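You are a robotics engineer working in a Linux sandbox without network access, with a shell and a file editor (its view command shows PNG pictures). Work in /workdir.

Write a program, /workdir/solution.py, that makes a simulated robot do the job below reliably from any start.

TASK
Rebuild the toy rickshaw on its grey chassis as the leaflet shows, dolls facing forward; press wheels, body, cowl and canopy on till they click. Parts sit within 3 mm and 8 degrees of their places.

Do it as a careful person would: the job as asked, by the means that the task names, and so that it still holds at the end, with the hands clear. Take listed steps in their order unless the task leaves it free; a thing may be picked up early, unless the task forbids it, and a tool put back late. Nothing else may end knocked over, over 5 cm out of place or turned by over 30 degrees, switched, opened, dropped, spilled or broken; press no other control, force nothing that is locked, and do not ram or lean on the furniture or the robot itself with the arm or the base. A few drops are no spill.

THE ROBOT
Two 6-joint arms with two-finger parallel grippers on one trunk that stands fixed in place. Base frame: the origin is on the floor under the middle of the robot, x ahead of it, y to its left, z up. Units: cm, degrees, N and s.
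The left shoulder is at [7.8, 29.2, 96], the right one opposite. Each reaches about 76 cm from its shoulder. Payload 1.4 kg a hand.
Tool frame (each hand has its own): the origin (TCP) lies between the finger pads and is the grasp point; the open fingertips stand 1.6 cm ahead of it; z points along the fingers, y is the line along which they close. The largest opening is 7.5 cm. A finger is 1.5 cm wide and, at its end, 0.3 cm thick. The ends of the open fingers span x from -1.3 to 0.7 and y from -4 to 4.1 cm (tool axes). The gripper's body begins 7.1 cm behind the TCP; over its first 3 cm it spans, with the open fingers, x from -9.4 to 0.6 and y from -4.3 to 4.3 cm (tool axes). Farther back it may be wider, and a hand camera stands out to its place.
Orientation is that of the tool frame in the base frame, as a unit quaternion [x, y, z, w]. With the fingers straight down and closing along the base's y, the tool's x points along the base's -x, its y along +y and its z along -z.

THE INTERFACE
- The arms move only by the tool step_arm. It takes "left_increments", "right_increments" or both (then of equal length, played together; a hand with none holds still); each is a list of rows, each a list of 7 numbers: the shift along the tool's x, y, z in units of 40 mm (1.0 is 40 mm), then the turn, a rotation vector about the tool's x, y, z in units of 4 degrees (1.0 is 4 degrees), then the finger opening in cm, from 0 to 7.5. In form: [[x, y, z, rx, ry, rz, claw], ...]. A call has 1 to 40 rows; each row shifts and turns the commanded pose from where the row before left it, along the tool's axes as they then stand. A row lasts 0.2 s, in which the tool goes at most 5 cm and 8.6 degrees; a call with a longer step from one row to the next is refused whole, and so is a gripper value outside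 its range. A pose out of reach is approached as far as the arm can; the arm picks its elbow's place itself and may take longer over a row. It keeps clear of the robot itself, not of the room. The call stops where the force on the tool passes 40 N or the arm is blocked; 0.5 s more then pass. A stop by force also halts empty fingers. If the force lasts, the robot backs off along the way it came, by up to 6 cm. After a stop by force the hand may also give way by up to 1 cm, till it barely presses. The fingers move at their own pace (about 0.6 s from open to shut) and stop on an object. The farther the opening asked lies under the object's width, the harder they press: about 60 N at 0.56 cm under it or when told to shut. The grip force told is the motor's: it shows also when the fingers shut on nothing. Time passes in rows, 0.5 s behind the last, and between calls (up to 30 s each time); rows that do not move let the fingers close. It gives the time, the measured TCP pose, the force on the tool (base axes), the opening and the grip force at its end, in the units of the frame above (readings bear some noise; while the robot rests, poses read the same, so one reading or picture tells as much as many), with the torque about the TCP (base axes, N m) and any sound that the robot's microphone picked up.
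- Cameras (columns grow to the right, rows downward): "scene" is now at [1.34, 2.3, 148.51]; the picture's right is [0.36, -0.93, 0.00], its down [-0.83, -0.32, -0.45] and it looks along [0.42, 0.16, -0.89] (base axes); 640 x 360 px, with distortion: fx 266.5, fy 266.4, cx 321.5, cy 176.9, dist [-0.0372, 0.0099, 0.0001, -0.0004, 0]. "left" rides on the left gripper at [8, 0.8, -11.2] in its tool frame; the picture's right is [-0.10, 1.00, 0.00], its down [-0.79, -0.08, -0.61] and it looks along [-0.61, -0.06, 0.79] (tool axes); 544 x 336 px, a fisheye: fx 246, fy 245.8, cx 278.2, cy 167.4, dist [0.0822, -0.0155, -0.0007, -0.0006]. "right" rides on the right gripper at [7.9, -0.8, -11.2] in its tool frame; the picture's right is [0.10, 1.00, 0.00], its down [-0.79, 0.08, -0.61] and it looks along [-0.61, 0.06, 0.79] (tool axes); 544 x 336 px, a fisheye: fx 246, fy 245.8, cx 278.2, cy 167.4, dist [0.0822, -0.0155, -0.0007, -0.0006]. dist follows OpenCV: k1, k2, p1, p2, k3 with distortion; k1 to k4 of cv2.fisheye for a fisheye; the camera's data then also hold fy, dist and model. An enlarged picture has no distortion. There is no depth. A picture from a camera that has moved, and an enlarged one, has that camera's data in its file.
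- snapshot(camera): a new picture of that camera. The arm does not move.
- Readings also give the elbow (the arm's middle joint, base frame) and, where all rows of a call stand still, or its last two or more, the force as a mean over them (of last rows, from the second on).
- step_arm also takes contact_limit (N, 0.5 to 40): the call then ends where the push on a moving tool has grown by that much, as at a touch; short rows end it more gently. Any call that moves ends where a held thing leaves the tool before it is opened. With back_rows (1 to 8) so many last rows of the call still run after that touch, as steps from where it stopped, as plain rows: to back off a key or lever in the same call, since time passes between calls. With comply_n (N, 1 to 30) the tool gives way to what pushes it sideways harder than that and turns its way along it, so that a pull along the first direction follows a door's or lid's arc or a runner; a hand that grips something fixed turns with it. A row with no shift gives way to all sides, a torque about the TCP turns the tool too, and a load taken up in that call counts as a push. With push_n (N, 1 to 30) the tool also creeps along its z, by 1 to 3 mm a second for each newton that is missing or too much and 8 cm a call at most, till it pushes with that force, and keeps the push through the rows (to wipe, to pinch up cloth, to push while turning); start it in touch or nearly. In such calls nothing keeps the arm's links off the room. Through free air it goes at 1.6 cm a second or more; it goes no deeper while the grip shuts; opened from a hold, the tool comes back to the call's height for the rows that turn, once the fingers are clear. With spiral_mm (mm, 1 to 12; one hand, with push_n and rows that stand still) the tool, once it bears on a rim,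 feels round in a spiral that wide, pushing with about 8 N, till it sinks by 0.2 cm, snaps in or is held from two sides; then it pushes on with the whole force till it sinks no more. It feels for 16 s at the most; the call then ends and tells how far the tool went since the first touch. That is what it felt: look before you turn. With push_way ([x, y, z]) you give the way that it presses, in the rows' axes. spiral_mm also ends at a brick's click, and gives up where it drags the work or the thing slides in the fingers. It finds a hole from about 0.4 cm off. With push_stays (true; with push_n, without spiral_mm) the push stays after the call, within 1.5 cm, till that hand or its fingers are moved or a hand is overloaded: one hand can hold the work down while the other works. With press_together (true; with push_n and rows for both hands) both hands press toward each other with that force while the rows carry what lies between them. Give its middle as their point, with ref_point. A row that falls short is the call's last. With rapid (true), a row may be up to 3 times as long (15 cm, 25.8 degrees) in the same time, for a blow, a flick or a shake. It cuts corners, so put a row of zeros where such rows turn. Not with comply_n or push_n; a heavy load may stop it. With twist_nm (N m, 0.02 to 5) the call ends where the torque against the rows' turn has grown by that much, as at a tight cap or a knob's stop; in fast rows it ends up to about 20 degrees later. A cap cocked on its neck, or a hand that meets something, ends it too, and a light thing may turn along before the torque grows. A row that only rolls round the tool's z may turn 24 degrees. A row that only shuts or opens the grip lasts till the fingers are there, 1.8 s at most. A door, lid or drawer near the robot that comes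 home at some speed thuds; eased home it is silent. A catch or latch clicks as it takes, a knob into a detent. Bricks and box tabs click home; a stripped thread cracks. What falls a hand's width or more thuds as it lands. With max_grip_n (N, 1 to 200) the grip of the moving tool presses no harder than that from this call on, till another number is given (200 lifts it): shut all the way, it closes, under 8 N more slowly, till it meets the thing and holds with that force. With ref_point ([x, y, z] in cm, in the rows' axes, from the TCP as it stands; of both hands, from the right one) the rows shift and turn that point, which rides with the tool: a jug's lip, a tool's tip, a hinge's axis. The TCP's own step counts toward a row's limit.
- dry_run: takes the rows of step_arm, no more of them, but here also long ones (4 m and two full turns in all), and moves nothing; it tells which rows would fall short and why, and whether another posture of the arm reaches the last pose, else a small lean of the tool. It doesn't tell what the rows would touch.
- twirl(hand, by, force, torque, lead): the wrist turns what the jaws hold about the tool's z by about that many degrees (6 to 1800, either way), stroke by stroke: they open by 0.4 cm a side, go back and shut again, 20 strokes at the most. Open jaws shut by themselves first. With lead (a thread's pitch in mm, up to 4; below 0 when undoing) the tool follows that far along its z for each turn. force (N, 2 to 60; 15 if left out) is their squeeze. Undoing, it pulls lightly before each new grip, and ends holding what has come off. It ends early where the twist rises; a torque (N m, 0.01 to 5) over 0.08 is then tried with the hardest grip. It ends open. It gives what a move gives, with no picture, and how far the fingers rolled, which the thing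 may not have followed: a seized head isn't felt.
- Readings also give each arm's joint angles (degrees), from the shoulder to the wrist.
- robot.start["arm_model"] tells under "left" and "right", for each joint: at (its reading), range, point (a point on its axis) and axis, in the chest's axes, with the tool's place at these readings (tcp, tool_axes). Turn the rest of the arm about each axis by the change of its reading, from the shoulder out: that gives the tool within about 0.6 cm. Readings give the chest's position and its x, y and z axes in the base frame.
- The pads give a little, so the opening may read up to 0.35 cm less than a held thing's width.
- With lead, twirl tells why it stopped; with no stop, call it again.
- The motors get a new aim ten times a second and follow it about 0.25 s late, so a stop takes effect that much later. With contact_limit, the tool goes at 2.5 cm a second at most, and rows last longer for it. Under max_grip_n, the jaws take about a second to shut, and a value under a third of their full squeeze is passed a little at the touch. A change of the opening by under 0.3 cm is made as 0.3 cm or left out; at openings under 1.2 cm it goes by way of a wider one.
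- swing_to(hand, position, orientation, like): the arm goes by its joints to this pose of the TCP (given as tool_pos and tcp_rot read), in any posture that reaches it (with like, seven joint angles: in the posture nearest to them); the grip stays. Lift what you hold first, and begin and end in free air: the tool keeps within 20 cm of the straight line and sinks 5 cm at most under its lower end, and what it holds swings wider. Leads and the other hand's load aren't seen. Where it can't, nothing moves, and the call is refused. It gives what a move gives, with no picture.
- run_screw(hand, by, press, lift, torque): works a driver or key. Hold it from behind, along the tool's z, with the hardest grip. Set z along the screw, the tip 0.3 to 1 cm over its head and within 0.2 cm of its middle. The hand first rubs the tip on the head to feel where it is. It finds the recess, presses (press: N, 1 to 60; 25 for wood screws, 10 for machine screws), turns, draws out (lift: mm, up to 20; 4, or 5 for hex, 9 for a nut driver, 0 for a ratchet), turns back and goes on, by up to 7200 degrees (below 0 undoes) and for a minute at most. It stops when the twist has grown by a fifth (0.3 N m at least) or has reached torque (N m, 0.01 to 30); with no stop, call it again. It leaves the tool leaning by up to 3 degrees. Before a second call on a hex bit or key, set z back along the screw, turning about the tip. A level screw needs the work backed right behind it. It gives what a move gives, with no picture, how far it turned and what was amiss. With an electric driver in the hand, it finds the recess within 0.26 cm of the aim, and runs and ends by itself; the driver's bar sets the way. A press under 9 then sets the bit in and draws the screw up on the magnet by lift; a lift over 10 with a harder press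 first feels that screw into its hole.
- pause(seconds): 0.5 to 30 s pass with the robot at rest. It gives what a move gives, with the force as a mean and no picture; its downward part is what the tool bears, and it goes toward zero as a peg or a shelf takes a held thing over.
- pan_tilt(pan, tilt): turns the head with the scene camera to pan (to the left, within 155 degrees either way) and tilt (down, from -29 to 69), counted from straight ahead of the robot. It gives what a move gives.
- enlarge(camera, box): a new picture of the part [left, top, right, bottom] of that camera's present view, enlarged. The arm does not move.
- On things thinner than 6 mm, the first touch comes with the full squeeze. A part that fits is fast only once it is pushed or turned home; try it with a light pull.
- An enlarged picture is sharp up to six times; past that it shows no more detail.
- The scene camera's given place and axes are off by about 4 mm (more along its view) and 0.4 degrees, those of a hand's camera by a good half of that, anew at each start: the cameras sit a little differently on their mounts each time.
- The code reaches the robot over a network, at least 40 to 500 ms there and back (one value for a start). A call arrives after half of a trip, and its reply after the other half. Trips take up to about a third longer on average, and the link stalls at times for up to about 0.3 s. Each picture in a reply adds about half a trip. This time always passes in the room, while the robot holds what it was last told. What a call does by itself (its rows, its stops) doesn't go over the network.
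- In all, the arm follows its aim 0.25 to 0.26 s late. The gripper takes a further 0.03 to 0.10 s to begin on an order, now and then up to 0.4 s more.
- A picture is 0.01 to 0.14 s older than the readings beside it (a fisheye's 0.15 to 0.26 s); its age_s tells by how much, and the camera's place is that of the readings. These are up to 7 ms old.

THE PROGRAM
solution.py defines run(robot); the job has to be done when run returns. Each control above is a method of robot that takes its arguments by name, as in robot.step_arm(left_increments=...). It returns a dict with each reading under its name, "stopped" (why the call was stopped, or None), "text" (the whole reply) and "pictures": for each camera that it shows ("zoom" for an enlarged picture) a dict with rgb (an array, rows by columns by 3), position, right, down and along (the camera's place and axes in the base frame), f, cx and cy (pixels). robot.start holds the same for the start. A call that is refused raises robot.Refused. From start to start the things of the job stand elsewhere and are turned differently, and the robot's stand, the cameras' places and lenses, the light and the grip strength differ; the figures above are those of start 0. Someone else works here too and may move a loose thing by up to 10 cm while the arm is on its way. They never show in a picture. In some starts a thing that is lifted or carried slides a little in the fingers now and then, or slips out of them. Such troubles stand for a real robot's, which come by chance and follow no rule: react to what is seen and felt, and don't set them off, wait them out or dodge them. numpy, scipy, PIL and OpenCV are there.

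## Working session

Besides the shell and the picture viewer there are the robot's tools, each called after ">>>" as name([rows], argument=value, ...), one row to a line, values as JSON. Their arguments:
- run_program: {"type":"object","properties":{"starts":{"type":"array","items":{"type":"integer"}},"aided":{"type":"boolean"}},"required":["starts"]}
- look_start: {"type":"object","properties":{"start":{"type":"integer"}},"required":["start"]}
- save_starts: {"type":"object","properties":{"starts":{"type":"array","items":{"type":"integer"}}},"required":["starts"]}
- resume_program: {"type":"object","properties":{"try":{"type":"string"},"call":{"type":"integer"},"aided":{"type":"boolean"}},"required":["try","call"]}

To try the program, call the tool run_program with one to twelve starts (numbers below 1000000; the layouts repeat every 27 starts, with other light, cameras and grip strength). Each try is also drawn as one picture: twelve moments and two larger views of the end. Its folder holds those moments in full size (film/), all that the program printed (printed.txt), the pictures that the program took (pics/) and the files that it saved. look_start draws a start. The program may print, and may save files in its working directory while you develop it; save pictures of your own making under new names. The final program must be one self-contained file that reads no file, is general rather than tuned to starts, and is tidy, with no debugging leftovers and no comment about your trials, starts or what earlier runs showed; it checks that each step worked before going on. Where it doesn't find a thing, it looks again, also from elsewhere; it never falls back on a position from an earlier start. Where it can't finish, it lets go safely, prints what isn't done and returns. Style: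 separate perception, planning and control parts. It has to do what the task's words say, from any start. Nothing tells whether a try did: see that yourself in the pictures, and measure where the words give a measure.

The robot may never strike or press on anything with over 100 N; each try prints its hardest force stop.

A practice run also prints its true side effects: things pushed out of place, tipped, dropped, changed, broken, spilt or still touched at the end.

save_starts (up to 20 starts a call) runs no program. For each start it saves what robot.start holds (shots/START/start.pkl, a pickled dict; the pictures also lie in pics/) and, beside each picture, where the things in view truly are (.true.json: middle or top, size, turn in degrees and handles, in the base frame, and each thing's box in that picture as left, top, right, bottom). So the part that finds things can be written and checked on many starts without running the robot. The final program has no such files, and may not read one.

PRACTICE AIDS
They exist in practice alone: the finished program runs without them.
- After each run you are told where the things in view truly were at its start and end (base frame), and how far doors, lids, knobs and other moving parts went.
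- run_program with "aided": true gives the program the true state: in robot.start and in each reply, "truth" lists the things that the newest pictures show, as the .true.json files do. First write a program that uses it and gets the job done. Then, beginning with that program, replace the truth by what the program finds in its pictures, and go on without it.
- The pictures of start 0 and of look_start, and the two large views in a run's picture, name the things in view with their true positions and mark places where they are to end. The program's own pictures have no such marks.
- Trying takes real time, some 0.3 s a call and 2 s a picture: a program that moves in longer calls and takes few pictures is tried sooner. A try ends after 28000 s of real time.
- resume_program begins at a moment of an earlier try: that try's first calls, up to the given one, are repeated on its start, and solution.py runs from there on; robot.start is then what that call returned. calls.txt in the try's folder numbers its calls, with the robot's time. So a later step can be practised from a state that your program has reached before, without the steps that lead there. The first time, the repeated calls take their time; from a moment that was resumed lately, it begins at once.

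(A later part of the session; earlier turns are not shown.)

```bash
cd /workdir && python exp/build.py /workdir/solution.py | tail -3 && wc -l src/*.py
```

```text
UNDEFINED spin top
UNDEFINED dip top
unused []
   171 src/belief.py
   112 src/eyes.py
   117 src/geo.py
   352 src/job.py
    82 src/kin.py
   152 src/parts.py
   545 src/plan.py
   248 src/rig.py
   307 src/scout.py
   192 src/shapes.py
   281 src/spot.py
   541 src/steps.py
   289 src/vision.py
  3389 total
```

```bash
cd /workdir && cat src/job.py
```

```text
from collections import Counter
import cv2
import numpy as np
from geo import *
from scout import *

DECK = 1.2
BODY_AT, COWL_AT, CANOPY_AT = shift(3.52, 0, DECK), shift(12.01, 0, DECK), shift(6.33, 0, DECK + 2.7)
WHEELS_AT = [shift(x, side * y, 0.7) @ turn("x", -90 * side)
             for x, y in ((2.82, 2.56), (14.73, 0.42)) for side in (1, -1)]
BODY_VIA = np.array([shift(0, y, z) @ turn("x", roll)
                     for y, z, roll in ((0.3, 1.5, 0), (0.3, 1.25, 7), (-0.15, 1.25, 7), (-0.3, 0.98, 0))])
MOUNTS = dict(  # each part's seat, in the leaflet's order
    body=Seat("chassis", BODY_AT, (1.35, 0.8), clicks=True, via=BODY_VIA),
    cowl=Seat("chassis", COWL_AT, (0.8,), clicks=True),
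    seat=Seat("chassis", shift(8.89, 0, DECK), (0.73,)),
    bench=Seat("chassis", BODY_AT @ shift(-1.24, 0, 0.9), (2.3, 0.6), lead=0.2),
    handlebar=Seat("chassis", COWL_AT @ shift(-0.9, 0, 2.68), (0.98,), bear=0.25),
    driver=Seat("seat", shift(z=1.99), (0.8,), lead=0.25, fall=0.15),
    passenger=Seat("bench", shift(z=1.3), (0.8,), lead=0.3, fall=0.15),
    canopy=Seat("chassis", CANOPY_AT, (2.3, 0.39), clicks=True, lead=-0.25, flank=(-3.2, 0, 4), top=(-2, 0, 5.61)),
    suitcase=Seat("chassis", CANOPY_AT @ shift(-1.75, 0, 5.61), (0.8,), fall=0.2))
SNAP_FORCE = 25  # N that it may take to press a part on
UNSTEADY = "handlebar", "driver", "passenger"  # the parts that a jolt may move
BAR_ENDS = np.array([(0, y, 1.51) for y in (-1.45, 1.45)])
BAR_LEANINGS = np.array([  # how the handlebar can hang in its hole
    turn("z", azimuth) @ shift(-0.2, 0, 0.021 * tilt - 1) @ turn("y", tilt) @ shift(z=0.9) @ turn("z", spin - azimuth)
    for tilt in (12, 25, 38) for azimuth in range(0, 360, 45) for spin in (-30, 0, 30)])
PARTS = dict(chassis=CHASSIS, body=BODY, cowl=COWL, seat=SEAT, bench=BENCH, handlebar=HANDLEBAR, driver=DRIVER,
             passenger=PASSENGER, canopy=CANOPY, suitcase=SUITCASE)
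SETBACKS = Trouble, ValueError, IndexError, cv2.error  # also what a picture or a plan with nothing in it may raise


class Job:
    """Builds the rickshaw in the leaflet's order."""

    def __init__(self, robot):
        self.rig = rig = Rig(robot)
        self.eyes = Eyes(rig)
        self.worker = Worker(rig, self.eyes)
        self.parts = {name: Thing(rig, name, shape) for name, shape in PARTS.items()}
        self.wheels = [Thing(rig, "wheel", WHEEL) for _ in WHEELS_AT]
        self.chassis = self.parts["chassis"]
        self.scout = Scout(rig, self.eyes, self.worker)
        self.stationed = False
        self.pieces = {}  # the parts that have clicked on the chassis, with their poses on it
        self.seated = {}  # the parts that were last brought to their seats, and whether they were then seen to sit well

    def steps_left(self, possible=True):
        """What is still to do, in its order: a label, a method and its arguments.
        It is not possible to mount what the canopy covers, nor a wheel on a laden vehicle."""
        covered = list(MOUNTS)[:list(MOUNTS).index("canopy")] if possible and self.is_mounted("canopy") else []
        steps = [("look around", self.look_around)] if self.rig.site is None else []
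        for n, at in enumerate([] if covered or possible and self.chassis.members[1:] else WHEELS_AT):
            if all(norm((at - local)[:3, 3]) > 0.1 for local in self.pieces.values()):
                steps.append((f"mount wheel {n + 1}", self.mount_wheel, at))
        if not self.is_standing():
            steps.append(("stand the chassis on its wheels", self.station))
        for name in MOUNTS:
            if self.is_askew(name):
                steps.append((f"straighten the {name}", self.straighten, self.parts[name]))
            elif not (self.is_mounted(name) or name in covered):
                steps.append((f"mount the {name}", self.mount, name))
        return steps

    def is_standing(self):
        return self.stationed and not self.chassis.holder and self.chassis.pose[2, 2] > 0.95

    def seat_of(self, name):
        return MOUNTS[name]._replace(carrier=self.parts[MOUNTS[name].carrier])

    def is_mounted(self, name):
        thing, seat = self.parts[name], self.seat_of(name)
        degrees = 7 if self.seated.get(thing) and name != "handlebar" else 5.5
        return thing in self.pieces if seat.clicks else seat.holds(thing, degrees)

    def is_askew(self, name):
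        return name == "handlebar" and self.seat_of(name).bears(self.parts[name]) and not self.is_mounted(name)

    def run(self):
        tries, smooth = Counter(), True
        while self.steps_left() or not smooth:
            label = next((label for label, *_ in self.steps_left()), "look the rickshaw over")
            tries[label] += 1
            if tries[label] > 7:
                break
            smooth = self.attempt(label, smooth, tries[label])
        self.finish()

    def attempt(self, label, smooth, count):
        """Does the next step, after a new look if the last one went wrong; tells whether this one went well."""
        try:
            if self.rig.pops and self.pieces and self.chassis.found:
                self.recount()
            if not smooth and self.rig.site is not None:
                thorough, self.rig.disturbed = self.rig.disturbed or count in (3, 5), False
                self.review()
                self.scout.search(thorough)
                self.stationed &= count != 4 or norm((self.chassis.middle - self.rig.site[:3, 3])[:2]) < 6
            for _, action, *arguments in self.steps_left()[:1]:
                action(*arguments)
            self.rig.cramps = 0
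            return True
        except SETBACKS as trouble:
            print(f"Trying to {label}: {trouble}")
            return False

    def finish(self):
        """Puts down what is still held, takes the hands away and tells how things stand."""
        left, worker = [label for label, *_ in self.steps_left(possible=False)], self.worker
        for action in (worker.set_aside, worker.let_down, None):
            for hand in self.rig.hands:
                try:
                    if action is None:
                        worker.go(hand, worker.parking(hand))
                    elif hand.load:
                        action(hand.load)
                except SETBACKS as trouble:
                    print(f"Clearing the {hand.side} hand: {trouble}")
        print("Not done: " + ", ".join(left) if left else "The rickshaw is built.")

    def look_around(self):
        for hand in self.rig.hands:
            self.eyes.know_fingers(hand)
        self.scout.survey()
        self.choose_site()

    def choose_site(self):
        """Ranks the places for the vehicle, also by how many parts can be brought there without a new grasp."""
        places, costs = sites(self.rig, self.chassis)
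        if not len(places):
            raise Trouble("there is no free place on the table")
        for name, (carrier, local, *_) in MOUNTS.items():
            thing = self.parts[name]
            if thing.found and thing.parent is self.rig.table and carrier == "chassis":
                spins = turn("z", np.arange(0, 360, 360 / thing.shape.alike))
                seats = places @ shift(-7.5, 0, 1.05) @ local @ spins[:, None]
                costs = costs + carrying_costs(self.rig, thing, seats).min(0)
        order = np.argsort(costs)[:60]
        self.rig.site = places[order[0]]
        return places[order], costs[order]

    def station(self):
        """Stands the vehicle on its wheels where both hands reach it."""
        places, costs = self.choose_site()
        rest = min((rest for rest, _ in self.chassis.shape.rests), key=lambda rest: -rest[2, 2])
        if not self.worker.lay(self.chassis, [(places @ rest, 2 * (costs - costs[0]))]):
            raise Trouble("the chassis can't be stood on its wheels")
        self.rig.site, self.stationed = pose(self.chassis.middle * [1, 1, 0] + self.rig.level * UP), True

    def merge(self, thing, seat):
        """A part that has clicked on is from now on a piece of the chassis."""
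        self.pieces[thing], self.chassis.shape = seat.local, self.chassis.shape.joined([(thing.shape, seat.local)])
        self.rig.things.remove(thing)

    def recount(self):
        """Looks from some sides whether all pieces are still on the chassis; one that is not is a loose part again."""
        rig, eyes, chassis, sums = self.rig, self.eyes, self.chassis, np.zeros((len(self.pieces), 2))
        rolls, play = turn("x", np.arange(-12, 13, 6)), spread(0.5, 3, pose(chassis.shape.middle))
        for hand in [hand for hand in rig.hands if hand is not chassis.holder] * 2:
            picture = self.scout.peer(hand, chassis) and hand.picture(chassis.middle, 10)
            views = [(hand, picture)]
            if picture and (eyes.take_in(picture, hand, chassis) or eyes.find_moved(views, chassis, rolls, play)):
                sums += [eyes.rate(picture, hand, piece.shape, chassis.pose @ at) for piece, at in self.pieces.items()]
        rig.pops, ratings = 0, (sums[:, 0] + 2) / (sums[:, 1] + 2)
        if ratings.min() < 0.5:
            piece = list(self.pieces)[ratings.argmin()]
            piece.place(chassis, self.pieces.pop(piece), spread(2, 20))
            piece.attach(rig.table)
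            piece.found = False
            rig.things.append(piece)
            chassis.shape = CHASSIS.joined((other.shape, at) for other, at in self.pieces.items())
            raise Trouble(f"the {piece.name} has come off")

    def mount_wheel(self, local):
        rig, worker, chassis = self.rig, self.worker, self.chassis
        seat = Seat(chassis, local, (0.8,), True, 0.4 * (abs(local[1, 3]) < 1))
        loose = [wheel for wheel in self.wheels if wheel in rig.things]
        wheel = min(loose, key=lambda wheel: (not wheel.holder, not wheel.found, norm(wheel.middle - rig.site[:3, 3])))
        presser = rig.other(chassis.holder) if chassis.holder else rig.hands[
            distances_out(rig, np.array([wheel.middle for wheel in loose])).sum(1).argmin()]
        holder = rig.other(presser)
        for _ in range(3):
            worker.fetch(chassis, lambda hand, grasps: holding_costs(grasps, local) + (0 if hand is holder else np.inf))
            worker.fetch(wheel, lambda hand, grasps: pressing_costs(grasps) + (0 if hand is presser else np.inf))
            if chassis.holder:
                break
        else:
            raise Trouble("the chassis and a wheel can't be held at once")
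        options = []
        for spin in turn("z", np.arange(0, 360, 30) - heading(inv(wheel.local)[:3, 1])):
            holding, pressing = inv(local @ spin) @ inv(chassis.local), inv(wheel.local)
            gap = gap_between(hand_spheres(pressing, presser.width + 0.8), hand_spheres(holding, holder.width))
            clear = chassis.shape.gap(inv(local @ spin), hand_spheres(pressing, presser.width + TIGHT)) > -0.03
            sides = (holder, holding, holder.width), (presser, shift(z=1) @ pressing, presser.width)
            found = clear and gap > 0.4 and meeting(rig, *sides, 45, 4, SNAP_FORCE)
            if found:
                cost = found[0] + penalty(gap, 1.2, 0.4) + 3 * (local @ spin @ pressing)[0, 1] ** 2
                options.append((cost, spin, found[1] @ holding))
        if not options:
            wheel.failures.append((presser, inv(wheel.local)))
            worker.set_aside(wheel)
            raise Trouble("the hands can't meet")
        _, spin, holding = min(options, key=lambda option: option[0])
        seat = seat._replace(local=local @ spin)
        worker.go(holder, holding, still=3)
        worker.may_have_slid(chassis)
        worker.check_hold(chassis)
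        pops = rig.pops
        worker.insert(wheel, seat)
        rig.pops = pops
        self.merge(wheel, seat)

    def mount(self, name):
        worker, thing, seat = self.worker, self.parts[name], self.seat_of(name)
        for part in self.chassis.members[1:]:
            if part is not thing and self.seat_of(part.name).clicks:
                worker.set_aside(part)
        seats = [seat._replace(local=seat.local @ turn("z", spin)) for spin in (0, 180)[:thing.shape.alike]]
        if thing.shape.round and thing.found and not thing.holder:
            self.scout.face(thing)
        hand = worker.fetch(thing,
                            lambda who, grasps: np.min([mounting_costs(who, thing, grasps, s) for s in seats], 0))
        self.seated.pop(thing, None)
        seat = min(seats, key=lambda seat: mounting_costs(hand, thing, present_grasp(thing), seat)[0])
        worker.go(hand, seat.above(seat.depths[0] + 2.5) @ inv(thing.local), still=1)
        self.post_watcher(thing, seat)
        self.seated[thing] = False
        if seat.top is None:
            worker.insert(thing, seat)
        else:
            worker.drop_in(thing, seat)
            self.check_seat(self.parts["handlebar"], [self.rig.other(hand)])
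            worker.press_on(hand, thing, seat)
        if seat.clicks:
            self.merge(thing, seat)
        else:
            thing.loosen(spread(0.1, 2, pose(thing.shape.middle)))
            self.rig.belief.tell(seat.carrier, thing, seat.local, (0.04, 0.04, 0.02), (0.7, 0.7, 60))
        if len(self.chassis.members) > 1:
            self.check_seat(self.parts["handlebar"] if seat.clicks else thing, self.rig.hands)

    def straighten(self, thing):
        """Turns a part straight in its seat; if no finger gets at it, it is mounted anew."""
        hands, seat = self.rig.hands, self.seat_of(thing.name)
        if self.worker.straighten(thing, seat, BAR_ENDS, lambda: self.verify(thing, self.views_of(thing, hands), True)):
            self.check_seat(thing, hands)
        elif self.is_mounted("canopy"):
            raise Trouble(f"the {thing.name} can't be reached")
        else:
            self.mount(thing.name)

    def post_watcher(self, thing, seat):
        """Has the free hand look at the seat of a held part, and measures both."""
        hand, depths = thing.holder, seat.depths
        tools = seat.pose @ pose(np.outer([0, depths[0] + 1.6], UP)) @ inv(thing.local)
        points = apply(seat.above(depths[-1]), thing.shape.corners[::1 + len(thing.shape.corners) // 16])
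        screens = [(hand.tool.shape, shift(z=depths[-1]) @ tools[0]),
                   *((part.shape, part.pose) for part in self.chassis.members)]
        self.worker.watch(hand, tools, apply(seat.pose, 0.8 * UP), points, screens)
        self.worker.may_have_slid(thing)
        self.worker.check_hold(thing)
        hands = self.rig.other(hand), hand
        if not any(self.eyes.measure(who, self.chassis.members, self.chassis.middle, 10)[0] for who in hands):
            self.chassis.found = False
            raise Trouble("the chassis is not where it was")

    def views_of(self, thing, hands):
        """The pictures that some hands take of a part's seat, as far as the vehicle is not missed in them."""
        views = [(hand, hand.picture(*self.seat_of(thing.name).in_sight(thing))) for hand in hands]
        return [(hand, picture) for hand, picture in views
                if self.eyes.take_in(picture, hand, self.chassis) is not False]

    def verify(self, part, views, spins):
        """Whether a loose part is at its seat; None if the views don't show it."""
        part.loosen(spread(0.02, (0.5, 0.5, 7 if spins else 1)))
        seen = self.eyes.verify(views, part, spread(0.3, (5, 5, 35 if spins else 5), pose(part.shape.middle)))
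        part.found &= seen is not False
        return seen

    def check_seat(self, thing, roamers):
        """Sees whether a loose part sits as it should, and whether the unsteady ones have kept their places.
        If that part or the handlebar is hidden, some hands may roam to see it."""
        bar, views = self.parts["handlebar"], self.views_of(thing, self.rig.hands)
        parts = [thing, *(part for part in self.chassis.members if part.name in UNSTEADY and part is not thing)]
        seen = {part: self.verify(part, views, part in (thing, bar) and part.name in UNSTEADY) for part in parts}
        for part in parts:
            for hand in [hand for hand in roamers if hand.load is None and part in (thing, bar)] * 2:
                if seen[part] is None and self.scout.peer(hand, part):
                    seen[part] = self.verify(part, self.views_of(part, [hand]), part is bar)
        self.seated[thing] = self.is_mounted(thing.name)
        for part in parts:
            if not (self.is_mounted(part.name) or self.is_askew(part.name)):
                raise Trouble(f"the {part.name} does not sit right")

    def review(self):
        """Looks from other sides whether parts that went missing at their seats sit or lean in them after all."""
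        for name in MOUNTS if self.is_standing() and self.chassis.found else ():
            thing, seat = self.parts[name], self.seat_of(name)
            if thing.found or thing not in self.seated or seat.clicks or not seat.carrier.found:
                continue
            thing.place(seat.carrier, seat.local, spread(0.04, (0.7, 0.7, 5)))
            thing.found = True
            views = self.views_of(thing, [hand for hand in self.rig.hands if self.scout.peer(hand, thing)])
            thing.found = bool(self.verify(thing, views, name in UNSTEADY))
            if name == "handlebar" and views and not (self.is_mounted(name) or self.is_askew(name)):
                thing.place(seat.carrier, seat.local, spread(0.04, 0.7))
                thing.found = self.eyes.find_moved(views, thing, BAR_LEANINGS, spread(0.12, (7, 7, 12)))


def holding_costs(grasps, wheel_at):
    """How well grasps of the chassis suit the pressing on of a wheel."""
    tools, costs = grasps.pose, np.full(len(grasps.pose), np.inf)
    fit = np.flatnonzero((np.abs(tools[:, 2, 2]) > 0.8) & (np.abs(tools[:, 1, 1]) > 0.95))
    spheres = hand_spheres(tools[fit], grasps.width[fit])
    gaps = np.min([WHEEL.gap(wheel_at @ shift(z=height), spheres) for height in (0, 1, 2, 3)], 0)
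    axle = apply(inv(tools[fit]), wheel_at[:3, 3])
    costs[fit] = (penalty(gaps, 0.8, 0.25) + 2 * penalty(-norm(axle - UP), -2, -4.5) + 2 * (axle[:, 0] < 0)
                  + 12 * (1 - np.abs(tools[fit, 2, 2])))
    return costs


def pressing_costs(grasps):
    """How well grasps of a wheel suit pressing it on: from the spokes' side, with the fingers short of its back."""
    clear = lowest(hand_spheres(grasps.pose, grasps.width)) > 0.02
    return np.where(clear & (lean(grasps.pose) < 50), (lean(grasps.pose) / 22) ** 2, np.inf)


def carrying_costs(rig, thing, seats):
    """What it costs, beyond the cheapest grasp, to bring a thing straight from where it lies to each seat."""
    grasps, totals, least = grasps_of(thing.shape), [], np.inf
    for hand in rig.hands:
        costs = visit_costs(hand, thing.shape, grasps, thing.pose[None])[0] + grasps.cost
        best = np.argsort(costs)[:40]
        tools = seats[..., None, :, :] @ grasps.pose[best]
        totals.append((costs[best] + reach_cost(hand, tools, shift(z=3) @ tools, tools @ shift(z=-3.5))).min(-1))
        least = min(least, costs.min())
    return np.minimum(np.min(totals, 0) - least, Ways.PUT) if np.isfinite(least) else np.zeros(seats.shape[:-2])


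def mounting_costs(hand, thing, grasps, seat):
    """How well grasps suit bringing a part down on its seat."""
    tools = seat.pose @ grasps.pose
    costs = reach_cost(hand, tools, shift(z=seat.depths[0] + 1.6) @ tools, tools @ shift(z=-3.5))
    fair_lean = 45 if not seat.clicks else 25 if seat.top else 12
    costs = np.where(lean(tools) < 80, costs + (lean(tools) / fair_lean) ** 2, np.inf)
    if seat.top is not None:
        astride = (grasps.width > 5) & (np.abs(grasps.pose[:, 1, 1]) > 0.95) & (lean(tools) < 45)
        later = (seat.pose @ pose(point, grasps.pose[:, :3, :3]) @ shift(*-FINGERTIP)
                 for point in (seat.flank, seat.top + 3 * UP))
        costs = np.where(astride, costs + reach_cost(hand, *later), np.inf)
    return Room(hand, [thing], alone=True).crowding(costs, tools, grasps.width)
```

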